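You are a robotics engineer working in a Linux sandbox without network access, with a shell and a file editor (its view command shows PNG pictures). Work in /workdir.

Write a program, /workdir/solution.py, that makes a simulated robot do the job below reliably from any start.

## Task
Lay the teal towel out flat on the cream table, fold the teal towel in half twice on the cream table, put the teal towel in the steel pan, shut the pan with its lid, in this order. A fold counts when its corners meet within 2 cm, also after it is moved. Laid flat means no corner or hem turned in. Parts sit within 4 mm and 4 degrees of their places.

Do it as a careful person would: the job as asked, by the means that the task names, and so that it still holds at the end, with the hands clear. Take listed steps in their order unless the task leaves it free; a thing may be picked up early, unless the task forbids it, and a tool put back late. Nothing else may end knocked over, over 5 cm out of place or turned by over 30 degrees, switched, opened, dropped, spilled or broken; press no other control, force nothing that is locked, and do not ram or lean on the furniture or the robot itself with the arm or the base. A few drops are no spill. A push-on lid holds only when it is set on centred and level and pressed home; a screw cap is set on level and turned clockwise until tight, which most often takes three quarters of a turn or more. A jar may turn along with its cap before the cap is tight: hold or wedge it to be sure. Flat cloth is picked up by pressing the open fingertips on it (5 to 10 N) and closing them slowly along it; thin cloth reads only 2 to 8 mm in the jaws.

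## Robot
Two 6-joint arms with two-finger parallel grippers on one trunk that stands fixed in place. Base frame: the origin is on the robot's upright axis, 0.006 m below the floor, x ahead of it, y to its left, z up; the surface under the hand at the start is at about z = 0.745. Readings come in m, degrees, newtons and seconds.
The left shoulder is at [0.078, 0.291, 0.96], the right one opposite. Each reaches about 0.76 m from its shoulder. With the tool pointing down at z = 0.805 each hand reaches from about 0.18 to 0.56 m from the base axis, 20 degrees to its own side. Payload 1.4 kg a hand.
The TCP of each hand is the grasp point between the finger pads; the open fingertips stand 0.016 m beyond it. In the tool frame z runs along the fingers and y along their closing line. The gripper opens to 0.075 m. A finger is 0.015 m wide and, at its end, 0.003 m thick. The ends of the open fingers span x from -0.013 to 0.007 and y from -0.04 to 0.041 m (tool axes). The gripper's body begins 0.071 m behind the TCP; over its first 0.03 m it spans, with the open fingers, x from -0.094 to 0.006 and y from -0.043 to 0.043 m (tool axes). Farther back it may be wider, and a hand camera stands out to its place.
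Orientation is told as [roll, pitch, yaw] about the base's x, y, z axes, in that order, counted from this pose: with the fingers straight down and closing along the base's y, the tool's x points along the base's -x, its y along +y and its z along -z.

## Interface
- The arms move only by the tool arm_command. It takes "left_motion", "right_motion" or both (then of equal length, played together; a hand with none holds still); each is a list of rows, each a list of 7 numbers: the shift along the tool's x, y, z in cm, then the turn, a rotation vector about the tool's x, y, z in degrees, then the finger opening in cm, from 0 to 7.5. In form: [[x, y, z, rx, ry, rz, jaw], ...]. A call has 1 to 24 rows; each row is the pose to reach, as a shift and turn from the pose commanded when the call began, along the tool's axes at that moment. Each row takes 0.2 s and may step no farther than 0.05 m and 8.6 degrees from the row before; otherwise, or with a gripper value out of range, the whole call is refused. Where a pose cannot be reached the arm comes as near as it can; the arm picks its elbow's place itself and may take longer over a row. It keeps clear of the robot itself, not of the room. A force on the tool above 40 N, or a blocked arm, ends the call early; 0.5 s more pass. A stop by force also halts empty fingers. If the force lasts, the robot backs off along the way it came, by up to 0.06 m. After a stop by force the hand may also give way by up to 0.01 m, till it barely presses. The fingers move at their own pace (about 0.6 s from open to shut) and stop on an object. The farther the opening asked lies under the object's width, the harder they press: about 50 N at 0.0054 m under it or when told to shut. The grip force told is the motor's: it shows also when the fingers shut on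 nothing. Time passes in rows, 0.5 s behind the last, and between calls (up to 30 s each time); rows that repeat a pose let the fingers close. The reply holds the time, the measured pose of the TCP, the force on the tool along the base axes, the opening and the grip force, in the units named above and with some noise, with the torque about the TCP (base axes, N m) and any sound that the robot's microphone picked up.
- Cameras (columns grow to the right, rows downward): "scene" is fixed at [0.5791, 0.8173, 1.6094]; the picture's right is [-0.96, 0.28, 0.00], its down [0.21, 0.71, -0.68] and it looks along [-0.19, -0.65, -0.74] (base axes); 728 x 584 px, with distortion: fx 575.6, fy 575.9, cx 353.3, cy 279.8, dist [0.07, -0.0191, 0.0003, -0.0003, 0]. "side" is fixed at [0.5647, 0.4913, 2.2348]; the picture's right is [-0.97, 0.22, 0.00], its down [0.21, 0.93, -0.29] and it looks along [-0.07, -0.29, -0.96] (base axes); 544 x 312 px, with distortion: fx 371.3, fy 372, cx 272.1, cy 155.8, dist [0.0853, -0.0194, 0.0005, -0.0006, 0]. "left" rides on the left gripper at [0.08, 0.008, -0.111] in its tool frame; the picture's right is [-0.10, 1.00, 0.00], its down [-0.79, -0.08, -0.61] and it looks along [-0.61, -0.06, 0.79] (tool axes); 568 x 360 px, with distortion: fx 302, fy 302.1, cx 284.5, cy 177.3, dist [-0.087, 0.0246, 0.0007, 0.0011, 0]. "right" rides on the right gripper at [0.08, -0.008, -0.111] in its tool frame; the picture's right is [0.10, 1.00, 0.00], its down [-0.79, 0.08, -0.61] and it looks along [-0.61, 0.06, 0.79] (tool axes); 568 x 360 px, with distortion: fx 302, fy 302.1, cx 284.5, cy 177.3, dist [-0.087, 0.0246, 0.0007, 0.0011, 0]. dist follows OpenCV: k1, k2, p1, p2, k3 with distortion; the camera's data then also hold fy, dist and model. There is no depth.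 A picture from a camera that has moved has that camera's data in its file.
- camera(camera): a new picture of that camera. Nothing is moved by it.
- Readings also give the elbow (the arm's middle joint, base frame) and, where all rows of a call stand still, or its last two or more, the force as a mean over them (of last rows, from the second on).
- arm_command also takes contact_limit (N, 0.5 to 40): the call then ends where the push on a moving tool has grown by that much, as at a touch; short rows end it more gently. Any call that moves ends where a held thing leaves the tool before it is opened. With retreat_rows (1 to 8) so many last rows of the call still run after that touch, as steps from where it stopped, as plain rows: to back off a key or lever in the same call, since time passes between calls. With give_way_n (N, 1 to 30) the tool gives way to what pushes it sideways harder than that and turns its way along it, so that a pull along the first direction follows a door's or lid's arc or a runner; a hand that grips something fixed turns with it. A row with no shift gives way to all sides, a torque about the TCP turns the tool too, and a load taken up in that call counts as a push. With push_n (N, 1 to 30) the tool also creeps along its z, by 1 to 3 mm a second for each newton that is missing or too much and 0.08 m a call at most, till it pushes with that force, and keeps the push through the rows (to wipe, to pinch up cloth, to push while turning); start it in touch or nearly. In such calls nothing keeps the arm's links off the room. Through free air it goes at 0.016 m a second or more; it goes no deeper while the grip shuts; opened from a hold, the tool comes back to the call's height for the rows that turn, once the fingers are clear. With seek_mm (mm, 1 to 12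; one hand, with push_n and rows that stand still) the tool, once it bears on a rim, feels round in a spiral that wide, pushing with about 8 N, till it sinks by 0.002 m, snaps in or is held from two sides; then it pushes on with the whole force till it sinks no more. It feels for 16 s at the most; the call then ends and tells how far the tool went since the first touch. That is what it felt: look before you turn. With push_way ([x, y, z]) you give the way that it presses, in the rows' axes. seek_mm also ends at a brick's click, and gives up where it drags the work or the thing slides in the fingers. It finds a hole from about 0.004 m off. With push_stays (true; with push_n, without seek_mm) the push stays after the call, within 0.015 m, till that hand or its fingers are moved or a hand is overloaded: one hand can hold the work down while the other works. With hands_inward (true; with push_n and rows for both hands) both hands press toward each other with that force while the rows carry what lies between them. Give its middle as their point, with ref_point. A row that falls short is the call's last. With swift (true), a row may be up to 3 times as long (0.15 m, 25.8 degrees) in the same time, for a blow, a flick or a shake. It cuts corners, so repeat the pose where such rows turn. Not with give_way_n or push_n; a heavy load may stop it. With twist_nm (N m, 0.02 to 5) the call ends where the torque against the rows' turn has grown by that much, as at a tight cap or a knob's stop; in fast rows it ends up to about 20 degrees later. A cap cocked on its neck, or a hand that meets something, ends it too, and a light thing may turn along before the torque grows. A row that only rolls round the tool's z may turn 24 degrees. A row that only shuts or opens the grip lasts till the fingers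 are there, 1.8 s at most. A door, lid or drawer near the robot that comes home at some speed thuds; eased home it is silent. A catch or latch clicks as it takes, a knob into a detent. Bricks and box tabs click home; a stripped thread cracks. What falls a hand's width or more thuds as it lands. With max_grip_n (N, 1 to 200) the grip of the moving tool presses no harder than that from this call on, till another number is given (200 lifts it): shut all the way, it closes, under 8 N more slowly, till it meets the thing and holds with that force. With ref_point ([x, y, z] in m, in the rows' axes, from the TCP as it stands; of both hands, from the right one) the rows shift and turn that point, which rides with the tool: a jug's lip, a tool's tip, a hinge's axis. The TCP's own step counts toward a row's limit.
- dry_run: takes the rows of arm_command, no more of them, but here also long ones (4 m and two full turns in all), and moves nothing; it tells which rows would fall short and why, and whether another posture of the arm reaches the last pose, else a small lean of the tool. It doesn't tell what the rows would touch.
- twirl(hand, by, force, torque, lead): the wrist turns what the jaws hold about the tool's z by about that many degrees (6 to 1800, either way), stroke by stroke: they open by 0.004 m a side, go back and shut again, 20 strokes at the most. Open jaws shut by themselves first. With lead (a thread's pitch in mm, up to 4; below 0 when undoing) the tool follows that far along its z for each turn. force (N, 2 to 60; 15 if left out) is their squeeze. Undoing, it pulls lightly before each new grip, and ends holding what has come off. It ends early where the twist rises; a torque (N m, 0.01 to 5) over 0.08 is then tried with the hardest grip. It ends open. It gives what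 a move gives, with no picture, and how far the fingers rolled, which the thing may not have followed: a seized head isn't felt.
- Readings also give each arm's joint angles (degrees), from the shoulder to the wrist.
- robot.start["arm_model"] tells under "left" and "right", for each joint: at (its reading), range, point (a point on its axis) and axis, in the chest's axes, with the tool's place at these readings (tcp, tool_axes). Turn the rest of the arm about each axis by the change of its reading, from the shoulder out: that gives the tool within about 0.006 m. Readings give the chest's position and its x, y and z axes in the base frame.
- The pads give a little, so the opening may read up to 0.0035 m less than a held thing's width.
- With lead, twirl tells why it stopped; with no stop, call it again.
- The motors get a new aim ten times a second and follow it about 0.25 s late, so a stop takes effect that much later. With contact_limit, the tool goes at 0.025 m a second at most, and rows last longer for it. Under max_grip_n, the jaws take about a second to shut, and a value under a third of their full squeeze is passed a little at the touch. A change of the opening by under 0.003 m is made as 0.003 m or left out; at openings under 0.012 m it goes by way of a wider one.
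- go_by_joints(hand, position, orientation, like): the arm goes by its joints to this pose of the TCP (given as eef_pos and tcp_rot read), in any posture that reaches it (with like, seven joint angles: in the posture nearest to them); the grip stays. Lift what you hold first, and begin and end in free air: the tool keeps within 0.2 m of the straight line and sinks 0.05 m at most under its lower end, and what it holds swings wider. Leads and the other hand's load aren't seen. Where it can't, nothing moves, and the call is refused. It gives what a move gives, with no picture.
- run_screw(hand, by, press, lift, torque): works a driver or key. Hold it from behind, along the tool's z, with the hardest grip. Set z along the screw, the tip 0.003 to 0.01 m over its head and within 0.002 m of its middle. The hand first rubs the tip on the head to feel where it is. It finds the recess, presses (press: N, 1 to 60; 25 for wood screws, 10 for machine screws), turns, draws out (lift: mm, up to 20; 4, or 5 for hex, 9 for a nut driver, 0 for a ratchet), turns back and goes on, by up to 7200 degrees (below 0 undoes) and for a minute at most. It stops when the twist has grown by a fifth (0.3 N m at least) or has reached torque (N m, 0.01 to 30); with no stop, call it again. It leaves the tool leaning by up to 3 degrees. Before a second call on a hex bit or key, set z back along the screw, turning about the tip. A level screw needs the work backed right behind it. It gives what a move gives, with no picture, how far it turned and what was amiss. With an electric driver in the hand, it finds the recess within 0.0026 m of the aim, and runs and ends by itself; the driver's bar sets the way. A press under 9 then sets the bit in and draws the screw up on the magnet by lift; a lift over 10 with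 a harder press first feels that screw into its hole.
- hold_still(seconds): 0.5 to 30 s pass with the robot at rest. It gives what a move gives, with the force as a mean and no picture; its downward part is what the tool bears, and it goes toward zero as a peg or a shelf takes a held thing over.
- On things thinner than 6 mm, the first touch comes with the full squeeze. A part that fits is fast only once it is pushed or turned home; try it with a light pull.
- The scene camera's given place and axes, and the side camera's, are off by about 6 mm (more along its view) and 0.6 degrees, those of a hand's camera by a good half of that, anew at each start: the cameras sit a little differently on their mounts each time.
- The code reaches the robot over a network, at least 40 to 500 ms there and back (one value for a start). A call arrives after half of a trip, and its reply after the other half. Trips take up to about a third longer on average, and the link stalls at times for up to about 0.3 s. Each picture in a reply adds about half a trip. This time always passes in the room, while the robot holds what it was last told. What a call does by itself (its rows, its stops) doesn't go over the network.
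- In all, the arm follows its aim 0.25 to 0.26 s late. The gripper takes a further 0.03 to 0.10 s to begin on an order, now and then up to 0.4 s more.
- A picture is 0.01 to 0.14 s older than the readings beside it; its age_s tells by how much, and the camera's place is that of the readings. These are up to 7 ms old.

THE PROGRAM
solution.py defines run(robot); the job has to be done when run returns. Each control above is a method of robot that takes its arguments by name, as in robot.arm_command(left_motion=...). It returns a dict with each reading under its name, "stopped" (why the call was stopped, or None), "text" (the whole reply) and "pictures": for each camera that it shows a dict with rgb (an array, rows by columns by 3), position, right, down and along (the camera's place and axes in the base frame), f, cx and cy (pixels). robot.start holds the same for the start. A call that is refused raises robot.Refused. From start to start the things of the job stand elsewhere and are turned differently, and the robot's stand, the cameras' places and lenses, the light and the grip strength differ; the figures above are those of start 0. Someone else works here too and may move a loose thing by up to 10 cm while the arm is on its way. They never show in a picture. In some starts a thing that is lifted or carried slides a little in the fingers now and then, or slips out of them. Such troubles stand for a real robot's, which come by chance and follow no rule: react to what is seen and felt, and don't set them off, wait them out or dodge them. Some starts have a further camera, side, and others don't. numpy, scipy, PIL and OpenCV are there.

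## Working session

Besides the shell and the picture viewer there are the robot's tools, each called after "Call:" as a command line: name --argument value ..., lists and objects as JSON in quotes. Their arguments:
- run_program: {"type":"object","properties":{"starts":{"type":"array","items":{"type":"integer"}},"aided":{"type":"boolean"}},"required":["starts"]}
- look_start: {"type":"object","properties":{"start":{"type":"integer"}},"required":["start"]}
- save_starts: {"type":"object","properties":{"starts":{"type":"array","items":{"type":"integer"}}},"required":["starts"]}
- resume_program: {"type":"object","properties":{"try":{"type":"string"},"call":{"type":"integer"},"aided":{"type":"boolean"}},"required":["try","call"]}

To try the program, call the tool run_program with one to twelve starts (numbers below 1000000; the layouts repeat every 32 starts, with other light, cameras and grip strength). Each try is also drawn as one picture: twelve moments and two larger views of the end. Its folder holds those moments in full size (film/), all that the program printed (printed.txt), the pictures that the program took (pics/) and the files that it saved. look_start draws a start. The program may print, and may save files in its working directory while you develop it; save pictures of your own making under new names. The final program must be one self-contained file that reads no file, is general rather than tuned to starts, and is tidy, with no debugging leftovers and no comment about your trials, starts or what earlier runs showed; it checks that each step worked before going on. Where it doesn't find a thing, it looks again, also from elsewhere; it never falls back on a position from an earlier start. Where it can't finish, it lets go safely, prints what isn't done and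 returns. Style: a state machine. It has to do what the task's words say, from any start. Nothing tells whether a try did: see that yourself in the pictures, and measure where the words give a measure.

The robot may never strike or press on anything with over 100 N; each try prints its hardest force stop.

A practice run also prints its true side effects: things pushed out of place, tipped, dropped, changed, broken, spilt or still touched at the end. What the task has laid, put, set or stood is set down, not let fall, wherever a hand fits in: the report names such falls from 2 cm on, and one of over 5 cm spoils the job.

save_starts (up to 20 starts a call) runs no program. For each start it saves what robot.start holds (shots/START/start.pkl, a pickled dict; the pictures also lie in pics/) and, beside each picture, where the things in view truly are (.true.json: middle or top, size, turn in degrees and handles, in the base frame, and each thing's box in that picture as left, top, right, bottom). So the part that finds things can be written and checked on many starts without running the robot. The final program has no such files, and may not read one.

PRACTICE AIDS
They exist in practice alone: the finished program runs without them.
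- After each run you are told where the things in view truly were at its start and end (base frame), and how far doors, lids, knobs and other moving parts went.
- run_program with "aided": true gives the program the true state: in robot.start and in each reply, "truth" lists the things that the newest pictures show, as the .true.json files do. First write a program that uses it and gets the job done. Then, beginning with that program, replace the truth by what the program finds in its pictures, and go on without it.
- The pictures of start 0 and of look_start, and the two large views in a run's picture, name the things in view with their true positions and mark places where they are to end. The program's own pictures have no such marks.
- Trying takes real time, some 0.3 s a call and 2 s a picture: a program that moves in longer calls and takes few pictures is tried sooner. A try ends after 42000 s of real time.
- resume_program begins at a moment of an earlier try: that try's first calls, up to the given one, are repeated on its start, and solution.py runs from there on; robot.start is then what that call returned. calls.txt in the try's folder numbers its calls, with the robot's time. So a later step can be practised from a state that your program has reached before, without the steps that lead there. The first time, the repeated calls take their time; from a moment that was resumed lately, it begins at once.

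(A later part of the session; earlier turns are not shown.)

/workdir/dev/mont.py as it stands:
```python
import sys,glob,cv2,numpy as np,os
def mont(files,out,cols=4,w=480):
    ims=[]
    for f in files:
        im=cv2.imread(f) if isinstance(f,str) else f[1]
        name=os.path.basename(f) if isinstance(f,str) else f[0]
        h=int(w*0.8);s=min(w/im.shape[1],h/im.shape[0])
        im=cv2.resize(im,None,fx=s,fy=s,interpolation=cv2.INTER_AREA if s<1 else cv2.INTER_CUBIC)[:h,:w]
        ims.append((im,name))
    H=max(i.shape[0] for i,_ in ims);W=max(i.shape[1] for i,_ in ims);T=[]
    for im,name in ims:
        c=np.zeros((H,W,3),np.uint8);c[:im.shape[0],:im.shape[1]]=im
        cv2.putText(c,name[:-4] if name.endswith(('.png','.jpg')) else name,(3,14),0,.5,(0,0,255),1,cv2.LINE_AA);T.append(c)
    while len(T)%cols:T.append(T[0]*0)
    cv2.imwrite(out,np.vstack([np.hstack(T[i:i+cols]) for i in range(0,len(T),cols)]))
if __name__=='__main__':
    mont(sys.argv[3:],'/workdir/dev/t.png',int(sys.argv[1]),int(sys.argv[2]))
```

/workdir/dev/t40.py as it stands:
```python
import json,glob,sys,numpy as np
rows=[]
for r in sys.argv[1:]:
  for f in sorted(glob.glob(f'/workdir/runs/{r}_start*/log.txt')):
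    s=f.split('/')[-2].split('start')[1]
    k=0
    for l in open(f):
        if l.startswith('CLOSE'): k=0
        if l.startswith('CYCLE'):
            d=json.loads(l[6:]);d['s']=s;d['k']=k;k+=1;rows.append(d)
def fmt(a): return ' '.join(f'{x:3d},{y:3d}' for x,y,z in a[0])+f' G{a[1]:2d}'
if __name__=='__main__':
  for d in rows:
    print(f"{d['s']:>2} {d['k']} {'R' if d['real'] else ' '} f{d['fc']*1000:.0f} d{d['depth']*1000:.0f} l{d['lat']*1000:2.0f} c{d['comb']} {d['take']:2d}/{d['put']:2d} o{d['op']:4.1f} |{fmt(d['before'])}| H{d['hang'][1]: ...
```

```bash
cd /workdir; cat dev/t42.py; python3 dev/t42.py 066; cat dev/brief.py; cat dev/load.py
```

```text
import sys
__name__='x';exec(open('/workdir/dev/t40.py').read())
def line(d): return f"{d['s']:>2} {d['n']:3d} {d['k']}{'R' if d['real'] else ' '} f{d['fc']*1000:.0f} t{d['tilt']} d{d['depth']*1000:.0f} p{d['psi']:3d} r{d['pre']*100:.0f} h{d['h']*1000:.0f} {d['take']}/{d['put']:2d} o{d['ops'][1]:4.1f},{d['ops'][3]:4.1f} G{d['before'][1]:2d}|{fmt(d['after'])}| w{min(d['w'])} l{min(d['l'])} a{d['area']*1000:.0f} y{d['dyaw']}"
if 't42' in sys.argv[0]:
  for d in rows: print(line(d))
 0 318 0  f26 t14 d26 p 12 r6 h40 0/15 o 8.8, 8.8 G19|-19, 11  -3,  1   3, -1  -2,  6 G25| w126 l208 a32 y-13
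 0 338 1  f32 t28 d26 p 32 r6 h40 0/ 0 o 9.2, 8.4 G25|-18, 15  -4,  2   4, -2   2,  5 G28| w75 l228 a31 y12
 0 563 0  f32 t28 d46 p 12 r0 h40 0/ 0 o 8.4, 6.4 G12| 42,131  -4,  1   4, -1   4,  5 G138| w137 l210 a33 y2
 0 777 0  f20 t14 d36 p 22 r6 h40 0/15 o 8.8, 8.4 G18| -5, 13  -4,  3   4, -3   1, 11 G19| w116 l213 a31 y-10
 0 797 1  f26 t14 d46 p 22 r6 h40 0/ 0 o13.6,10.4 G19|  2, 12  -5,  2   5, -2   3, 12 G14| w89 l206 a31 y0
 1 262 0  f32 t28 d36 p 22 r0 h25 0/ 0 o 9.2, 8.7 G17|-11, 12  -1,  0   1,  0  -4, 14 G17| w95 l220 a32 y2
 1 490 0  f32 t14 d46 p 32 r6 h25 0/ 0 o15.2,12.0 G18|  5,  4   4,  0  -4,  0  -7, 14 G18| w109 l217 a31 y5
 1 510 1  f26 t14 d46 p 22 r6 h25 0/15 o13.3,12.6 G18| 15, 13   5,  0  -5,  0  -5, 14 G24| w142 l201 a32 y-2
 1 531 2R f26 t14 d36 p 12 r0 h40 0/ 5 o14.0,13.1 G24|  6,  0   3,  0  -3,  0  -4, 15 G18| w143 l191 a30 y3
 1 789 0  f32 t14 d26 p 32 r0 h25 0/ 0 o15.2,14.5 G21| 14, 10   6,  2  -6, -2 -19, 13 G33| w131 l219 a32 y25
 1 807 1  f26 t14 d46 p 12 r0 h25 5/ 5 o12.0, 9.4 G33| -1,204   6,  0  -6,  0 -18, 17 G204| w77 l215 a30 y7
 1 1011 0  f20 t28 d46 p 32 r0 h40 0/ 0 o 7.6, 7.6 G22| 10,  4   1, -2  -1,  2 -11, 15 G23| w135 l203 a30 y0
 1 1032 1  f26 t14 d46 p 32 r6 h25 0/15 o13.1, 9.9 G23|  8, 14  -2, -4   2,  4 -10,  6 G21| w101 l211 a31 y7
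 1 1055 2R f20 t28 d46 p 22 r0 h40 0/ 0 o 9.4, 7.6 G21|-46,136   1, -1  -1,  1 -12,  4 G145| w123 l199 a28 y7
17 496 0  f26 t28 d46 p 12 r0 h40 0/ 0 o 6.3, 5.0 G32| -8,  8  -7,  0   7,  0   0, 24 G25| w135 l192 a31 y3
17 517 1  f20 t28 d36 p 12 r6 h25 0/15 o 4.6, 4.5 G25| 10,123  -8,  0   8,  0   7, 24 G124| w136 l189 a31 y-7
17 823 0  f26 t28 d46 p 12 r6 h40 0/ 0 o 7.8, 6.1 G16|  1, 95  -1,  2   1, -2  -4,  9 G97| w135 l210 a31 y-1
18 255 0  f20 t14 d36 p 22 r6 h25 0/ 0 o12.6,12.2 G36|-17, -4   7,  0  -7,  0  21, 18 G45| w121 l207 a30 y13
18 434 0  f20 t28 d26 p 22 r6 h25 0/ 0 o 6.1, 6.1 G53|-22,-106  -8,-105   8,105  -6,-104 G213| w51 l250 a30 y15
18 766 0  f26 t28 d36 p 32 r0 h25 0/ 0 o 8.5, 8.4 G26| -5, 10   0,  1   0, -1  10, 19 G23| w118 l204 a30 y18
18 786 1  f26 t14 d36 p 22 r0 h25 0/15 o15.9,15.8 G23| -3,  6   5,  0  -5,  0   9, 22 G26| w117 l205 a31 y10
18 805 2  f26 t28 d36 p 22 r6 h40 0/ 0 o13.0,12.6 G26| -1, -1   6, -2  -6,  2   7, 26 G28| w119 l199 a31 y15
18 824 3  f32 t14 d36 p 32 r0 h25 0/ 0 o13.3,12.4 G28|  0, -2   7, -2  -7,  2   7, 27 G30| w130 l184 a31 y21
18 844 4  f20 t28 d36 p 12 r6 h40 0/ 0 o 8.4, 8.1 G30|  0,  0   6, -4  -6,  4   9, 28 G32| w130 l191 a30 y8
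18 862 5  f32 t28 d46 p 32 r0 h25 0/ 0 o12.0,11.7 G32| -1, -6   8, -6  -8,  6   7, 32 G38| w117 l197 a31 y19
 2 398 0  f26 t14 d46 p 32 r0 h40 0/ 0 o16.3,14.4 G18| 18, 14   5,  5  -5, -5 -15, 11 G33| w130 l193 a29 y14
 2 418 1  f20 t28 d46 p 12 r6 h40 0/15 o 8.0, 5.8 G33|-19, 86   5,  6  -5, -6 -16,  4 G93| w140 l198 a31 y-10
 2 758 0  f20 t28 d36 p 22 r6 h40 0/ 0 o 8.0, 7.4 G23| -2,  6   1,  0  -1,  0 -12, 19 G23| w133 l202 a31 y-4
 2 779 1  f26 t28 d46 p 12 r6 h25 0/ 0 o 9.0, 8.6 G23| -2,  7   1,  0  -1,  0 -10, 16 G20| w136 l210 a32 y-1
 2 802 2R f20 t14 d36 p 22 r0 h40 0/ 0 o12.2,11.2 G20| -7, -2   2, -2  -2,  2  -9, 22 G26| w135 l187 a27 y2
22 253 0  f20 t28 d26 p 32 r0 h25 0/15 o 8.3, 7.9 G14|  4, 17  -1,  5   1, -5  -1, 13 G22| w98 l215 a30 y5
22 544 0  f20 t28 d26 p 22 r6 h40 0/15 o 7.9, 7.3 G18| -1,  7  -1,  0   1,  0   6, 10 G12| w140 l180 a32 y1
22 564 1  f32 t28 d26 p 32 r6 h25 0/15 o10.2, 9.9 G12|  3, 10   0, -1   0,  1   4, 10 G12| w108 l218 a32 y8
22 584 2  f32 t14 d26 p 22 r6 h40 0/ 0 o13.2,11.6 G12|  4, 14  -1, -1   1,  1   9, 13 G17| w94 l222 a31 y9
24 253 0  f32 t28 d36 p 32 r6 h40 0/15 o 9.0, 8.1 G14| -3,  7  -2, -1   2,  1   3, 19 G20| w128 l201 a31 y4
24 273 1  f26 t28 d46 p 32 r6 h25 0/15 o 9.6, 9.3 G20| -7,  5   0, -1   0,  1   2, 22 G23| w127 l200 a32 y5
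24 294 2  f26 t14 d26 p 32 r6 h40 0/15 o12.5,11.9 G23| -4,  2   1, -3  -1,  3   0, 24 G26| w132 l201 a32 y8
24 313 3  f26 t28 d46 p 32 r0 h40 0/ 0 o17.4,16.8 G26| -9, -1   0, -4   0,  4   1, 27 G30| w133 l198 a32 y9
24 334 4R f20 t28 d46 p 12 r6 h25 0/ 0 o10.4, 9.9 G30|-14, -8   1, -5  -1,  5   6, 27 G40| w140 l198 a31 y1
24 661 0  f26 t14 d46 p 22 r0 h40 0/15 o13.3,12.5 G13|  4,  3   1, -1  -1,  1 -10, 11 G16| w121 l192 a29 y5
24 682 1  f20 t14 d46 p 12 r6 h40 0/15 o12.8,12.2 G16| 10,  2   2, -4  -2,  4 -10, 13 G23| w145 l205 a30 y1
24 704 2R f26 t28 d26 p 12 r0 h25 0/ 0 o 7.5, 6.1 G23| -3,192   3,  1  -3, -1  -6,  1 G192| w123 l210 a29 y5
26 328 0  f26 t28 d36 p 32 r6 h25 0/ 0 o 8.7, 8.6 G32|  7, -6  -2,  5   2, -5  -1, 14 G21| w106 l198 a30 y20
26 348 1  f20 t14 d46 p 22 r6 h25 0/15 o14.2,13.4 G21| 13,  0   2,  9  -2, -9   2, 17 G27| w70 l225 a30 y7
26 601 0  f26 t28 d36 p 32 r0 h40 0/ 0 o 7.5, 7.5 G30|-14,  1  -4, -1   4,  1   9, 13 G26| w120 l206 a30 y11
26 620 1  f26 t28 d46 p 22 r6 h40 0/15 o10.4, 9.7 G26|-10, -5  -2, -4   2,  4  12, 19 G33| w87 l214 a30 y9
26 835 0  f20 t28 d26 p 12 r6 h25 0/ 0 o 7.7, 6.4 G24| -4,  6   5,  4  -5, -4 -18,  7 G23| w75 l221 a29 y3
 3 309 0  f26 t14 d36 p 32 r0 h25 0/ 0 o11.4,10.1 G15|-15, 19  -1,  5   1, -5   0, -2 G28| w97 l220 a31 y1
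 3 534 0  f26 t28 d36 p 12 r6 h40 0/ 0 o 8.4, 7.4 G17| -1,  1   4,  1  -4, -1   1, 12 G14| w147 l199 a33 y0
 3 554 1  f32 t28 d26 p 32 r0 h25 0/ 0 o 8.6, 8.4 G14|  4,  2   5,  0  -5,  0  -2,  7 G11| w117 l215 a32 y5
 3 575 2R f32 t28 d36 p 22 r0 h40 0/ 0 o 7.2, 7.2 G11|-51,113   5, -3  -5,  3   0, 10 G128| w138 l169 a28 y5
 3 858 0  f26 t28 d36 p 12 r0 h40 0/ 0 o 8.6, 8.2 G18| -3,  2  -4,  0   4,  0  -2, 15 G17| w144 l197 a33 y5
 3 878 1  f26 t14 d26 p 32 r0 h40 0/ 0 o12.7,12.3 G17| -6,  6  -2,  0   2,  0   2, 17 G17| w141 l167 a30 y-2
 3 899 2R f26 t28 d46 p 12 r0 h40 0/ 0 o11.6, 9.1 G17|  8,173   0,  0   0,  0  -2, 16 G173| w93 l206 a27 y0
 7 363 0  f20 t28 d46 p 22 r6 h25 0/15 o 8.1, 7.8 G25| -4,  8   0, -1   0,  1  -3, 18 G19| w128 l174 a30 y10
 7 382 1  f20 t14 d46 p 12 r6 h25 0/15 o12.0,10.5 G19|  3, 10   5, -2  -5,  2  -5, 22 G25| w141 l190 a30 y0
 7 401 2  f26 t28 d26 p 32 r6 h25 0/ 0 o 9.5, 8.7 G25| -4,  0   2,  7  -2, -7  -5, 14 G21| w139 l199 a32 y17
 7 422 3  f32 t14 d46 p 22 r6 h25 0/15 o14.7,14.1 G21|  1, 14   7, -1  -7,  1  -3, 21 G24| w84 l224 a30 y8
 7 861 0  f26 t14 d36 p 22 r0 h40 0/15 o17.6,16.4 G19| 12,  1   4, -1  -4,  1 -11, 20 G30| w94 l216 a29 y9
import sys,glob,re
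AB=dict(CALIBRATE='cal',CLEAR_SITE='cs',INSPECT='I',GRAB='G',TAKE_TAIL='t',HAND_OVER='h',STRETCH='S',TAKE_FLAP='flap',TAKE_HEM='hem',LAY_OUT='L',SMOOTH='sm',FOLD_ONCE='F1',FOLD_AGAIN='F2',RECOVER='')
for f in sorted(glob.glob(f'/workdir/runs/{sys.argv[1]}_*/log.txt'),key=lambda f:int(f.split('start')[1].split('/')[0])):
    o=[]
    for l in open(f):
        m=re.match(r'(\d+) t(\d+) ([A-Z_]+)',l)
        if m:o.append(AB.get(m[3],m[3].lower())+('@'+m[1] if m[3] in('FOLD_ONCE','FOLD_AGAIN','STOW','SHUT_PAN','LAY_OUT') else ''))
        elif ' shape ' in l:
            t=l.split('| ')[1].strip();o[-1]+='('+(t.split()[1] if t.startswith(('open','GAP')) else t.split(' at')[0][5:].replace(' ','') if t else l.split('area ')[1].split()[0])+')'
        elif ' span ' in l:o[-1]+=l.split()[-1][1:4]
        elif 'FAILED' in l:o.append('!'+l.split()[2]+':'+l.split()[3].split(':')[0])
        elif ' laid ' in l and 'GAP' in l:o[-1]+='('+l.split()[4]+')'
        elif ' LID ' in l:o.append(re.sub(r' \[\[.*','',l.split('LID')[1].strip()))
        elif 'Error' in l:o.append(l.strip())
    print(f.split('start')[1].split('/')[0]+':',*[x for x in o if x])
import glob,pickle,json,sys,time
sys.path.insert(0,'/workdir/dev')
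from mont import mont
for f in sorted(glob.glob('/workdir/src/*.py')): exec(compile(open(f).read(),f,'exec'))
np.set_printoptions(precision=3,suppress=True,linewidth=200)
SHOTS=sorted(int(f.split('/')[-1]) for f in glob.glob('/workdir/shots/*'))
def shot(s):
    d=pickle.load(open(f'/workdir/shots/{s}/start.pkl','rb'))
    t=json.load(open(f'/workdir/shots/{s}/pics/000_scene.true.json'))['things']
    return d,{x['name'].split()[-1]:x for x in t}
def rpose(d,h): return Pose(np.array(d[h+'_eef_pos']),Rotation.from_euler('xyz',d[h+'_tcp_rot'],degrees=True).as_matrix()@TOOL_DOWN)
def calls(run):
    out=[]
    with open(f'/workdir/runs/{run}/calls.pkl','rb') as f:
        while True:
            try: out.append(pickle.load(f))
            except EOFError: return out
def decode(r):
    r=dict(r);r['pictures']={k:dict(v,rgb=cv2.imdecode(v['rgb'],1)) for k,v in r['pictures'].items()};return r
class Replay:
    class Refused(Exception):pass
    def __init__(s,run):
        s.c=calls(run);s.n=0;s.truth={};s.start=s.get(0)
    def get(s,n):
        r=decode(s.c[n][2])
        for x in r.get('truth') or []: s.truth[x['name'].split()[-1]]=x
        return r
    def __getattr__(s,name):
        def call(**kw):
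            s.n+=1;assert s.c[s.n][0]==name,(s.n,name);return s.get(s.n)
        return call
def picture_at(R,b,n):
    k=n
    while 'left_eef_pos' not in R.c[k][2]:k-=1
    b.readings=R.c[k][2];R.n=n-1;p=b.look(R.c[n][1]['camera']);p.n=n;p.readings=b.readings;return p
import io,zlib,os,re
def snaps(run):
    out={}
    with open(f'/workdir/runs/{run}/snaps.pkl','rb') as f:
        while True:
            try:n,b=pickle.load(f);out[n]=b
            except EOFError:return out
class _U(pickle.Unpickler):
    def persistent_load(s,k): return s.R if k=='ROBOT' else globals()[k]
def job_at(run,n,R=None):
    S=snaps(run);k=max(x for x in S if x<=n);u=_U(io.BytesIO(zlib.decompress(S[k])));u.R=R or Replay(run);u.R.n=k;return u.load(),u.R
def runs(k): return [os.path.basename(d) for d in sorted(glob.glob(f'/workdir/runs/{k}_*'))]
def logs(run,word): return [int(m.group(1)) for m in re.finditer(r'^ *(\d+) (?:t\d+ )?'+word,open(f'/workdir/runs/{run}/log.txt').read(),re.M)]
def pics(R,b,lo,hi): return [picture_at(R,b,n) for n in range(lo,hi+1) if R.c[n][0]=='camera']
dbg=dbg_lid=dbg_shape=dbg_end=lambda *a:None
```

```bash
cd /workdir; python3 dev/brief.py 066; python3 dev/t19.py 066 | tail -45; python3 dev/t36.py 066 | tail -40
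```

```text
0: cal cs cs I(0.26) G t t S.50 flap L@153.36 I(0.99) sm I(1.0) hem L@203.38 I(0.99) sm I(1.0) F1@229 I([0,0,0][7,1,6]) F2@267 I(19) stow@294 I(28) G t t S.51 flap L@451.37 I(0.89) sm I(1.0) F1@477 I([3,-1,10][6,1,6]) F2@515 I(12) stow@541 I(0.26) G t t S.48 flap L@665.35 I(0.91) sm I(1.0) F1@689 I([-2,2,7][5,1,5]) F2@727 I(18) stow@755 I(14) G t
1: cal cs cs I(0.28) G t t S.49 flap L@152.36 I(0.98) sm I(1.0) F1@177 I([10,2,5][3,1,6]) F2@215 I(17) stow@241 I(17) G t t S.50 flap L@386.37 I(1.0) F1@402 I([-3,2,5][0,2,9]) F2@440 I(18) stow@466 I(18) G t t S.50 flap L@637.37 I(0.85) hem L@676.38 I(0.97) sm I(1.0) F1@703 I([17,-4,5][-3,-4,7]) F2@741 I(21) stow@767 I(0.23) G t t S.50 flap L@908.37 I(1.0) F1@924 I([17,-6,5][-5,-7,5]) F2@962 I(22) stow@989
2: cal cs !43:grasp cs cs I(0.26) G t t t S.53 flap L@233.4 I(1.0) sm I(1.0) hem L@285.39 I(1.0) sm I(1.0) F1@312 I([-7,-5,8][8,-7,20]) F2@350 I(18) stow@376 I(0.24) G t t S.43 h t S.48 flap L@598.35 I(0.94) sm I(0.96) hem L@648.38 I(0.99) sm I(1.0) F1@674 I([0,-3,6][11,-3,8]) F2@711 I(23) stow@737 I(26) G t t S.51 flap L@905.37 I(1.0) F1@921 I([0,0,0][-3,-2,9]) F2@959 I(0.32) G t
3: cal cs cs I(0.24) G t t S.45 h t S.46 flap L@190.38 I(1.0) sm I(1.0) F1@220 I([14,5,1][1,2,6]) F2@260 I(15) stow@286 I(28) G t t S.50 flap L@415.38 I(1.0) sm I(1.0) F1@447 I([1,0,6][0,1,6]) F2@487 I(17) stow@513 I(0.24) G t S.39 h t S.39 h t t S.52 flap L@750.40 I(1.0) F1@770 I([-2,-10,26][-2,-1,8]) F2@810 I(18) stow@837 I(0.23) G t !940:__init__ cs I(0.17) G t !990:grip_pose
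6: cal cs cs I(0.26) G t t S !145:guide cs I(0.31) G t S.49 flap L@230.36 I(0.96) sm I(0.97) hem L@306.38 I(1.0) sm I(1.0) F1@332 I([-22,-13,13][11,-15,11]) G t S.50 flap L@453.37 I(1.0) sm I(1.0) hem L@520.38 I(1.0) sm I(1.0) F1@546 I([17,15,2][13,-16,10]) G t S.49 flap L@664.36 I(0.94) sm I(0.94) hem L@728.37 I(1.0) sm I(1.0) F1@754 I([11,11,1][6,-10,7]) G t t t S.51 flap L@941.37 I(1.0) sm I(1.0) hem L@1004.37 I(1.0) sm I(1.0)
7: cal cs !43:grasp cs cs I(0.29) G t t S.34 h t S.35 h t S.44 h t S.47 flap L@263.38 I(1.0) F1@279 I([1,0,15][7,2,6]) F2@315 I(25) stow@341 I(24) G t t S.41 h t S.51 flap L@557.38 I(0.97) sm I(0.97) hem L@607.38 I(1.0) sm I(1.0) hem L@655.38 I(1.0) sm I(1.0) G t S.51 flap L@760.38 I(1.0) F1@777 I([-1,0,6][9,0,11]) F2@814 I(19) stow@840 I(30) G t t S.51 flap L@981.38 I(1.0) F1@997
16: cal cs cs I(0.25) G t t S.51 flap L@164.36 I(0.96) sm I(1.0) F1@189 I([2,2,5][0,1,6]) G t S.52 flap L@295.38 I(1.0) F1@311 I([10,-1,6][2,0,5]) F2@348 I(19) G t t S.49 flap L@471.35 I(0.98) sm I(1.0) hem L@521.38 I(1.0) sm I(1.0) hem L@573.38 I(1.0) F1@589 I([8,3,3][-2,2,5]) G t t S.51 flap L@721.38 I(1.0) F1@738 I([9,3,3][-1,4,5]) F2@775 !791:guide I([10,4,2][-12,10,8]) G t S.52 flap L@873.38 I(1.0) sm I(1.0) F1@899 I([4,3,4][-10,1,5]) F2@937 I(0.3) G t t !1009:guide cs I(0.35) G t
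17: cal cs cs I(0.26) G t t S.51 flap L@164.36 I(0.93) sm I(0.96) hem L@214.38 I(1.0) F1@231 I([-1,1,8][0,1,6]) F2@269 I(0.33) G t t S.49 flap L@393.38 I(1.0) F1@409 I([3,0,6][4,1,6]) F2@446 I(32) stow@472 I(0.24) G t t S.49 flap L@633 !634:guide cs I(0.32) G t S.51 flap L@720.37 I(1.0) F1@736 I([-2,-2,7][8,-3,4]) F2@774 I(16) stow@800 I(0.24) G t S.44 h t t S.45 h t S.51 flap L@998.37 I(0.64) G t t
18: cal cs cs I(0.27) G t t S.50 flap L@154.35 I(1.0) F1@168 I([5,1,6][-5,1,11]) F2@205 I(36) stow@233 I(45) G t S.53 flap L@333.38 I(1.0) F1@349 I([-6,5,4][10,4,1]) F2@386 I(53) stow@412 I(0.27) G t t t S.35 h t S.35 h t S.52 flap L@664.39 I(1.0) F1@681 I([3,3,14][-4,2,6]) F2@718 I(26) stow@744 I(38) G
22: cal cs cs I(0.27) G t t S.49 flap L@152.36 I(1.0) F1@169 I([-1,-1,6][2,1,6]) F2@205 I(14) stow@232 I(22) G t t t S.48 flap L@432.37 I(1.0) sm I(1.0) F1@459 I([-4,5,4][5,1,8]) F2@496 I(18) stow@523 I(17) G t t S.38 h t S.45 h t S.52 flap L@775.38 I(1.0) sm I(1.0) F1@804 I([12,1,5][-2,1,5]) F2@842 I(0.35) G t t S.51 flap L@967.38 I(1.0) F1@986
24: cal cs cs I(0.27) G t t S.52 flap L@153.38 I(1.0) F1@169 I([2,0,6][2,-1,8]) F2@205 I(14) stow@231 I(40) G t t S.38 h t t S.49 flap L@515.36 I(0.98) hem L@558.38 I(0.99) F1@574 I([5,-2,5][0,-3,6]) F2@612 I(13) stow@639 I(0.24) G t t S.47 flap L@860.39 I(0.95) sm I(0.99) hem
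26: cal cs cs I(0.26) G t t S.48 flap L@170.37 I(0.9) sm I(0.96) hem L@216.40 I(1.0) sm I(1.0) F1@244 I([10,5,3][-1,2,5]) F2@280 I(32) stow@306 I(27) G t S.41 h t S.43 h t S.51 flap L@490.37 I(0.97) sm I(1.0) F1@516 I([-6,2,8][14,2,5]) F2@552 I(30) stow@580 I(33) G t t S.54 flap L@724.40 I(1.0) sm I(1.0) F1@752 I([5,-4,6][9,-3,2]) F2@788 I(24) stow@814 I(23) G t t S.41 h t S.52 flap L@971.38 I(0.93) sm I(0.98) hem L@1018.38 I(1.0) sm I(1.0)
066 0 229 l tip[-2,6] tilt1 lean3 o4.0 top-bot[7,1,6] r tip[-5,0] tilt2 lean2 o4.0 top-bot[10,3,0]
066 0 477 l tip[-4,4] tilt1 lean3 o3.6 top-bot[6,1,6] r tip[-1,3] tilt1 lean2 o4.0 top-bot[3,-1,10]
066 0 689 l tip[-3,2] tilt1 lean2 o4.0 top-bot[5,1,5] r tip[-3,4] tilt1 lean1 o4.0 top-bot[-2,2,7]
066 1 177 l tip[-2,5] tilt1 lean2 o3.9 top-bot[3,1,6] r tip[-5,1] tilt2 lean2 o3.9 top-bot[10,2,5]
066 1 402 l tip[0,2] tilt1 lean2 o3.9 top-bot[0,2,9] r tip[-4,1] tilt1 lean2 o4.1 top-bot[-3,2,5]
066 1 703 l tip[-2,5] tilt1 lean3 o3.9 top-bot[17,-4,5] r tip[-6,3] tilt2 lean2 o4.1 top-bot[-3,-4,7]
066 1 924 l tip[-3,4] tilt1 lean2 o4.1 top-bot[17,-6,5] r tip[-6,1] tilt2 lean2 o3.9 top-bot[-5,-7,5]
066 16 189 l tip[-1,3] tilt1 lean2 o4.2 top-bot[0,1,6] r tip[1,6] tilt1 lean2 o3.9 top-bot[2,2,5]
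066 16 311 l tip[-1,3] tilt1 lean2 o4.2 top-bot[2,0,5] r tip[-1,5] tilt1 lean2 o4.0 top-bot[10,-1,6]
066 16 589 l tip[-1,3] tilt1 lean2 o4.2 top-bot[-2,2,5] r tip[-2,5] tilt2 lean2 o4.0 top-bot[8,3,3]
066 16 738 l tip[-2,2] tilt1 lean2 o4.0 top-bot[-1,4,5] r tip[1,5] tilt1 lean2 o4.1 top-bot[9,3,3]
066 16 899 l tip[-3,4] tilt1 lean2 o4.0 top-bot[-10,1,5] r tip[-3,4] tilt1 lean2 o4.1 top-bot[4,3,4]
066 17 231 l tip[2,8] tilt1 lean3 o4.0 top-bot[0,1,6] r tip[-2,4] tilt1 lean2 o4.2 top-bot[-1,1,8]
066 17 409 l tip[0,9] tilt2 lean3 o4.0 top-bot[4,1,6] r tip[-1,5] tilt1 lean2 o4.2 top-bot[3,0,6]
066 17 736 l tip[0,9] tilt2 lean3 o4.0 top-bot[8,-3,4] r tip[-2,2] tilt1 lean2 o4.2 top-bot[-2,-2,7]
066 18 168 l tip[0,5] tilt2 lean2 o4.0 top-bot[-5,1,11] r tip[-2,3] tilt1 lean2 o4.3 top-bot[5,1,6]
066 18 349 l tip[0,3] tilt1 lean1 o4.3 top-bot[-6,5,4] r tip[-2,3] tilt1 lean2 o4.0 top-bot[10,4,1]
066 18 681 l tip[-1,3] tilt1 lean1 o4.2 top-bot[-4,2,6] r tip[-4,8] tilt2 lean3 o4.2 top-bot[3,3,14]
066 2 312 l tip[3,9] tilt1 lean2 o3.8 top-bot[8,-7,20] r tip[-4,0] tilt1 lean2 o4.2 top-bot[-7,-5,8]
066 2 674 l tip[0,7] tilt1 lean2 o3.8 top-bot[11,-3,8] r tip[-2,0] tilt1 lean1 o4.2 top-bot[0,-3,6]
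066 2 921 l tip[0,5] tilt1 lean3 o3.8 top-bot[16,-5,0] r tip[-2,1] tilt1 lean2 o4.2 top-bot[-3,-2,9]
066 22 169 l tip[0,5] tilt0 lean2 o4.3 top-bot[2,1,6] r tip[-1,3] tilt1 lean2 o4.3 top-bot[-1,-1,6]
066 22 459 l tip[0,4] tilt1 lean2 o4.3 top-bot[-4,5,4] r tip[0,3] tilt1 lean1 o4.3 top-bot[5,1,8]
066 22 804 l tip[-1,5] tilt1 lean2 o4.0 top-bot[-2,1,5] r tip[-2,2] tilt1 lean2 o4.3 top-bot[12,1,5]
066 24 169 l tip[0,4] tilt1 lean2 o4.3 top-bot[2,-1,8] r tip[-2,5] tilt1 lean2 o4.3 top-bot[2,0,6]
066 24 574 l tip[-2,6] tilt2 lean2 o4.1 top-bot[5,-2,5] r tip[0,5] tilt1 lean2 o4.1 top-bot[0,-3,6]
066 26 244 l tip[0,4] tilt1 lean2 o4.2 top-bot[-1,2,5] r tip[-4,3] tilt2 lean2 o4.2 top-bot[10,5,3]
066 26 516 l tip[1,5] tilt1 lean2 o4.2 top-bot[-6,2,8] r tip[-3,1] tilt1 lean2 o4.2 top-bot[14,2,5]
066 26 752 l tip[1,6] tilt2 lean2 o4.2 top-bot[9,-3,2] r tip[-3,0] tilt1 lean1 o4.3 top-bot[5,-4,6]
066 3 220 l tip[-2,6] tilt1 lean2 o4.0 top-bot[1,2,6] r tip[-4,1] tilt1 lean1 o3.8 top-bot[14,5,1]
066 3 447 l tip[-1,3] tilt1 lean2 o4.0 top-bot[0,1,6] r tip[-4,1] tilt1 lean2 o4.0 top-bot[1,0,6]
066 3 770 l tip[2,5] tilt1 lean2 o4.0 top-bot[-2,-10,26] r tip[-1,3] tilt1 lean1 o4.2 top-bot[-2,-1,8]
066 6 332 l tip[0,6] tilt2 lean2 o4.2 top-bot[11,-15,11] r tip[3,9] tilt2 lean2 o4.6 top-bot[-22,-13,13]
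066 6 546 l tip[-1,8] tilt2 lean3 o4.2 top-bot[13,-16,10] r tip[2,7] tilt1 lean2 o4.2 top-bot[-17,-15,-2]
066 6 754 l tip[0,6] tilt2 lean3 o4.2 top-bot[6,-10,7] r tip[2,5] tilt1 lean2 o4.9 top-bot[-11,-11,-1]
066 7 279 l tip[2,4] tilt1 lean2 o4.3 top-bot[1,0,15] r tip[-2,3] tilt1 lean2 o4.1 top-bot[7,2,6]
066 7 777 l tip[-1,6] tilt2 lean2 o4.3 top-bot[9,0,11] r tip[-3,2] tilt2 lean2 o4.2 top-bot[-1,0,6]
066_0   tgt-hull [1, 5] tip-goal [1, 5] z24 depth 15 aside 42 L3-tip [46, -11] L4-L3 [-7, 9] end L3-tip [47, -21] L4-L3 [-5, 10] L2 moved [0, -6] L3-hull [7, -4]
066_0   tgt-hull [-1, 2] tip-goal [2, 2] z24 depth 15 aside 47 L3-tip [43, -11] L4-L3 [-5, 8] end L3-tip [45, -22] L4-L3 [-2, 12] L2 moved [0, -4] L3-hull [-2, -10]
066_0   tgt-hull [-1, 1] tip-goal [3, 5] z24 depth 12 aside 28 L3-tip [34, -2] L4-L3 [-7, 7] end L3-tip [31, -21] L4-L3 [-6, 17] L2 moved [-2, -7] L3-hull [5, -12]
066_1   tgt-hull [-4, 6] tip-goal [1, 8] z23 depth 14 aside 45 L3-tip [44, -13] L4-L3 [-4, 9] end L3-tip [46, -24] L4-L3 [-2, 17] L2 moved [0, -4] L3-hull [-2, -5]
066_1   tgt-hull [-4, 5] tip-goal [0, 2] z20 depth 30 aside 33 L3-tip [31, -6] L4-L3 [-11, 22] end L3-tip [32, -33] L4-L3 [0, 17] L2 moved [-1, -5] L3-hull [-5, -4]
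066_1   tgt-hull [-5, 4] tip-goal [-1, 4] z26 depth 13 aside 32 L3-tip [33, -5] L4-L3 [-15, 4] end L3-tip [32, -26] L4-L3 [-15, 15] L2 moved [-1, -6] L3-hull [-6, -13]
066_1   tgt-hull [-7, 7] tip-goal [3, 4] z25 depth 19 aside 29 L3-tip [34, -7] L4-L3 [-16, 7] end L3-tip [30, -34] L4-L3 [-16, 15] L2 moved [-2, -10] L3-hull [-4, -12]
066_16  tgt-hull [-2, 4] tip-goal [3, 1] z23 depth 12 aside 42 L3-tip [46, -13] L4-L3 [-15, 30] end L3-tip [47, -19] L4-L3 [-4, 13] L2 moved [-2, -7] L3-hull [6, -10]
066_17  tgt-hull [4, 8] tip-goal [1, 5] z23 depth 29 aside 30 L3-tip [28, 2] L4-L3 [-6, 8] end L3-tip [29, -44] L4-L3 [-3, 25] L2 moved [-4, -17] L3-hull [4, -10]
066_17  tgt-hull [-3, 5] tip-goal [0, 6] z24 depth 13 aside 50 L3-tip [45, -12] L4-L3 [-10, 11] end L3-tip [48, -25] L4-L3 [-8, 13] L2 moved [-1, -4] L3-hull [-5, -8]
066_18  tgt-hull [2, 6] tip-goal [2, 1] z19 depth 16 aside 33 L3-tip [33, -16] L4-L3 [18, 25] end L3-tip [34, -15] L4-L3 [19, 26] L2 moved [35, -296] L3-hull [5, 0]
066_18  tgt-hull [-1, 9] tip-goal [1, 2] z19 depth 16 aside 30 L3-tip [47, 24] L4-L3 [-14, -35] end L3-tip [47, 23] L4-L3 [-16, -39] L2 moved [-1, -3] L3-hull [17, 42]
066_18  tgt-hull [-2, 6] tip-goal [0, 0] z22 depth 13 aside 44 L3-tip [42, -13] L4-L3 [13, 19] end L3-tip [43, -14] L4-L3 [13, 20] L2 moved [1, -5] L3-hull [-3, -2]
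066_2   tgt-hull [-3, 3] tip-goal [-2, 2] z23 depth 11 aside 35 L3-tip [30, -6] L4-L3 [-11, 5] end L3-tip [32, -23] L4-L3 [-12, 13] L2 moved [0, -6] L3-hull [-8, -15]
066_2   tgt-hull [0, 3] tip-goal [-1, 3] z20 depth 15 aside 36 L3-tip [32, -5] L4-L3 [-9, 9] end L3-tip [34, -20] L4-L3 [-12, 20] L2 moved [0, -4] L3-hull [-3, -7]
066_22  tgt-hull [-3, 0] tip-goal [-1, 3] z27 depth 28 aside 41 L3-tip [39, -6] L4-L3 [-6, 7] end L3-tip [42, -31] L4-L3 [-1, 14] L2 moved [1, -5] L3-hull [-3, -7]
066_22  tgt-hull [-2, 1] tip-goal [1, 4] z23 depth 14 aside 27 L3-tip [31, -8] L4-L3 [3, 6] end L3-tip [31, -18] L4-L3 [4, 13] L2 moved [-1, -7] L3-hull [3, -7]
066_24  tgt-hull [-3, 7] tip-goal [1, -1] z25 depth 14 aside 43 L3-tip [46, -11] L4-L3 [-3, 10] end L3-tip [48, -19] L4-L3 [-2, 14] L2 moved [-1, -6] L3-hull [3, -6]
066_24  tgt-hull [-2, 7] tip-goal [-1, 5] z26 depth 13 aside 44 L3-tip [46, -13] L4-L3 [-6, 12] end L3-tip [49, -22] L4-L3 [-6, 11] L2 moved [0, -5] L3-hull [2, -5]
066_26  tgt-hull [-2, 10] tip-goal [2, 4] z26 depth 24 aside 48 L3-tip [37, -9] L4-L3 [-25, 30] end L3-tip [37, -84] L4-L3 [-3, 28] L2 moved [-2, -58] L3-hull [-11, -54]
066_26  tgt-hull [-1, 6] tip-goal [1, 3] z26 depth 13 aside 40 L3-tip [47, -13] L4-L3 [-27, 34] end L3-tip [49, -23] L4-L3 [2, 16] L2 moved [-2, -7] L3-hull [9, -9]
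066_26  tgt-hull [-2, 4] tip-goal [-3, 2] z25 depth 17 aside 30 L3-tip [30, -7] L4-L3 [-10, 16] end L3-tip [29, -26] L4-L3 [-11, 21] L2 moved [-1, -3] L3-hull [-6, -11]
066_3   tgt-hull [-5, 10] tip-goal [0, 1] z24 depth 15 aside 29 L3-tip [35, -2] L4-L3 [-13, 13] end L3-tip [32, -21] L4-L3 [-1, 11] L2 moved [0, -3] L3-hull [-2, -3]
066_3   tgt-hull [-4, 4] tip-goal [-3, 3] z21 depth 14 aside 46 L3-tip [43, -13] L4-L3 [2, 9] end L3-tip [46, -23] L4-L3 [2, 17] L2 moved [0, -4] L3-hull [-7, -10]
066_3   tgt-hull [-5, 5] tip-goal [1, 4] z24 depth 14 aside 31 L3-tip [32, -7] L4-L3 [-4, 11] end L3-tip [32, -32] L4-L3 [-3, 18] L2 moved [-2, -7] L3-hull [-3, -17]
066_7   tgt-hull [-2, 5] tip-goal [1, 3] z23 depth 17 aside 44 L3-tip [43, -11] L4-L3 [-16, 23] end L3-tip [44, -20] L4-L3 [-4, 20] L2 moved [-3, -7] L3-hull [-1, -3]
066_7   tgt-hull [-2, 4] tip-goal [0, 2] z24 depth 13 aside 32 L3-tip [31, -3] L4-L3 [-9, 7] end L3-tip [31, -20] L4-L3 [-9, 17] L2 moved [0, -4] L3-hull [-3, -9]
```

```bash
cd /workdir; nproc; free -g | head -2; cat dev/t40.py; cat dev/show.py; cat dev/y.sh dev/p.sh dev/snap.sh; grep -h CLOSE runs/066_*/log.txt | head -30; python3 -c "import torch" ; python3 -c "import sklearn"; python3 -c "import mujoco"; pip list 2>/dev/null | head -30
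```

```text
2
               total        used        free      shared  buff/cache   available
Mem:               3           0           2           0           0           3
import json,glob,sys,numpy as np
rows=[]
for r in sys.argv[1:]:
  for f in sorted(glob.glob(f'/workdir/runs/{r}_start*/log.txt')):
    s=f.split('/')[-2].split('start')[1]
    k=0
    for l in open(f):
        if l.startswith('CLOSE'): k=0
        if l.startswith('CYCLE'):
            d=json.loads(l[6:]);d['s']=s;d['k']=k;k+=1;rows.append(d)
def fmt(a): return ' '.join(f'{x:3d},{y:3d}' for x,y,z in a[0])+f' G{a[1]:2d}'
if __name__=='__main__':
  for d in rows:
    print(f"{d['s']:>2} {d['k']} {'R' if d['real'] else ' '} f{d['fc']*1000:.0f} d{d['depth']*1000:.0f} l{d['lat']*1000:2.0f} c{d['comb']} {d['take']:2d}/{d['put']:2d} o{d['op']:4.1f} |{fmt(d['before'])}| H{d['hang'][1]:2d} D{d['down'][1]:2d} |{fmt(d['after'])}")
exec(open('/workdir/dev/load.py').read())
# usage: show.py cols w run:from-to[:cam] ...
ims=[]
for a in sys.argv[3:]:
    a=a.split(':');C=calls(a[0].replace('_','_start'))
    for part in a[1].split(','):
        lo,hi=(part.split('-')*2)[:2]
        for n in range(int(lo),min(int(hi)+1,len(C))):
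            for k,v in C[n][2]['pictures'].items():
                if len(a)>2 and k[0] not in a[2]:continue
                im=cv2.imdecode(v['rgb'],1)[...,::-1]
                if k=='scene' and len(a)>2 and 'z' in a[2]:
                    p=Picture(k,dict(v,rgb=im[...,::-1]));lab,m=ndimage.label(p.towel)
                    if m:
                        r,c=np.nonzero(lab==np.bincount(lab.ravel())[1:].argmax()+1);w=max(130,np.ptp(c)//2+15,int(np.ptp(r)*.63)+15);h=int(w*.8)
                        im=np.pad(im,((300,300),(300,300),(0,0)));y=(r.min()+r.max())//2+300;x=(c.min()+c.max())//2+300;im=im[y-h:y+h,x-w:x+w]
                if k!='scene' and len(a)>2 and 'c' in a[2]:im=im[10:270,122:447]
                ims.append((f'{a[0]} {n}',np.ascontiguousarray(im)))
mont(ims,'/workdir/dev/t.png',int(sys.argv[1]),int(sys.argv[2]))
#!/bin/bash
cd /workdir; echo "X=dict($1)" > dev/var.py; dev/build.sh dev/exp_p.py dev/var.py dev/${2:-exp_t}.py dev/snap.py dev/job.py | grep -v "^built" | grep -v "undefined set() set() unused set()"
#!/bin/bash
cd /workdir; r=$(ls runs | tail -1); grep -v "^real" runs/$r/log.txt | tail -n ${2:-40} | cut -c1-170; python3 dev/show.py 5 330 ${r/start/}:1-200:${1:-rc}
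#!/bin/bash
# snap.sh RUN CALL : embed the job's state at that call
python3 - "$@" <<'P' > /workdir/dev/snap.py
import sys,pickle
f=open('/workdir/runs/%s/snaps.pkl'%sys.argv[1].replace('_','_start'),'rb');got=None
while True:
    try:n,b=pickle.load(f)
    except EOFError:break
    if n==int(sys.argv[2]):got=b
assert got
print('SNAP=',repr(got))
P
CLOSE 297 0.4250335151608676 0.048539957126006034 -1.603751480546027 0.048 [[[-15, -3, 2], [-4, 1, 3], [4, -1, 11], [-2, 9, 19]], 19]
CLOSE 544 0.40873141589415435 0.04791114060691937 -1.6467370310687786 0.048 [[[-3, 3, 2], [1, 4, 8], [-1, -4, 14], [-4, 8, 22]], 12]
CLOSE 758 0.4152905539997058 0.04213876929647359 -1.6548086728586453 0.034 [[[-2, 2, 2], [-5, 3, 8], [5, -3, 15], [-3, 13, 26]], 18]
CLOSE 244 0.4208507460330106 0.07027504740608191 -1.6147241037113176 0.048 [[[-9, -1, 1], [1, 2, 5], [-1, -2, 14], [-4, 15, 21]], 17]
CLOSE 469 0.42000025632477034 0.0798428506518511 -1.6262948728574393 0.034 [[[3, -1, 2], [1, 1, 7], [-1, -1, 16], [-2, 16, 25]], 18]
CLOSE 770 0.4133622078962173 0.056535626534150854 -1.6069251696170745 0.034 [[[3, 7, 1], [1, 4, 7], [-1, -4, 12], [-17, 11, 19]], 21]
CLOSE 992 0.41403377798978136 0.055873536556308806 -1.6035714508563377 0.034 [[[3, 7, 2], [-2, 1, 6], [2, -1, 11], [-15, 14, 19]], 22]
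CLOSE 475 0.4320329810073989 0.08187279058410991 -1.60411726572175 0.034 [[[-9, -3, 2], [-4, -2, 7], [4, 2, 24], [0, 27, 24]], 32]
CLOSE 803 0.3932512732039145 0.07043977073185868 -1.6802471875910818 0.048 [[[3, 3, 2], [1, 2, 9], [-1, -2, 18], [-10, 11, 22]], 16]
CLOSE 236 0.4332230614926191 -0.003160223069141845 -1.5485777610738796 0.048 [[[-12, -3, 2], [7, 2, 8], [-7, -2, 8], [13, 23, 16]], 36]
CLOSE 415 0.41891421356237396 -0.007164213562372309 -1.5707963267948966 0.034 [[[-20, -24, 3], [-9, -20, 5], [9, 20, 14], [-7, -19, 15]], 53]
CLOSE 747 0.41114786600442926 -0.006930374298448174 -1.582289997427461 0.048 [[[-2, -3, 2], [2, 1, 7], [-2, -1, 13], [11, 20, 19]], 26]
CLOSE 379 0.4220808802290405 0.05591911977096106 -1.5707963267948966 0.034 [[[6, 8, 2], [1, 5, 7], [-1, -4, 12], [-13, 9, 19]], 18]
CLOSE 740 0.4085027364674521 0.062247749583623044 -1.6085141446814708 0.034 [[[1, 5, 3], [1, 2, 9], [-1, -2, 15], [-14, 18, 20]], 23]
CLOSE 235 0.41371091999686976 0.06311875204527814 -1.6704649974330579 0.048 [[[2, 2, 3], [2, 2, 8], [-2, -2, 20], [-4, 12, 24]], 14]
CLOSE 526 0.42772481328178585 0.04868577969470469 -1.661456189255592 0.034 [[[-8, -1, 3], [-2, 1, 9], [2, -1, 15], [5, 12, 18]], 18]
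CLOSE 234 0.41009616767405593 0.03993457428693783 -1.559927188243902 0.048 [[[-3, 0, 3], [-2, 0, 8], [2, 0, 13], [0, 14, 21]], 14]
CLOSE 642 0.4160340378591197 0.029873779969441017 -1.6033934185374665 0.048 [[[-2, 1, 3], [-1, 0, 8], [1, 0, 15], [-5, 11, 22]], 13]
CLOSE 309 0.40363050905852454 0.04353021646094576 -1.5461099844616497 0.048 [[[11, 4, 3], [-1, -2, 3], [1, 2, 14], [-2, 30, 35]], 32]
CLOSE 583 0.4251919913401517 0.056808008659849966 -1.5707963267948966 0.048 [[[-19, 0, 3], [-6, 2, 7], [6, -2, 11], [8, 14, 19]], 30]
CLOSE 817 0.4148693509550152 0.062292303885578805 -1.6020361384879074 0.034 [[[-4, 7, 3], [2, 4, 9], [-2, -4, 17], [-14, 17, 20]], 24]
CLOSE 289 0.4191919913401517 0.07280800865984997 -1.5707963267948966 0.034 [[[-13, -2, 1], [1, 3, 2], [-1, -3, 11], [-2, 8, 22]], 15]
CLOSE 516 0.4100360176216818 0.06287563721891214 -1.6020361384879074 0.048 [[[1, 3, 1], [3, 3, 6], [-3, -3, 14], [-2, 14, 19]], 17]
CLOSE 840 0.41685325036534293 0.05427734476244479 -1.6130248737777926 0.034 [[[2, 5, 1], [0, 5, 7], [0, -5, 11], [-4, 13, 25]], 18]
CLOSE 344 0.42425626008134193 0.035873779969441015 -1.6033934185374665 0.048 [[[-8, -4, 1], [-1, -1, 6], [1, 1, 12], [-4, 20, 21]], 25]
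CLOSE 843 0.41961421356237394 0.03338578643762772 -1.5707963267948966 0.034 [[[1, 2, 1], [2, 3, 7], [-2, -3, 14], [-11, 14, 20]], 19]Traceback (most recent call last):
  File "<string>", line 1, in <module>
    import torch
ModuleNotFoundError: No module named 'torch'
Traceback (most recent call last):
  File "<string>", line 1, in <module>
    import sklearn
ModuleNotFoundError: No module named 'sklearn'
```

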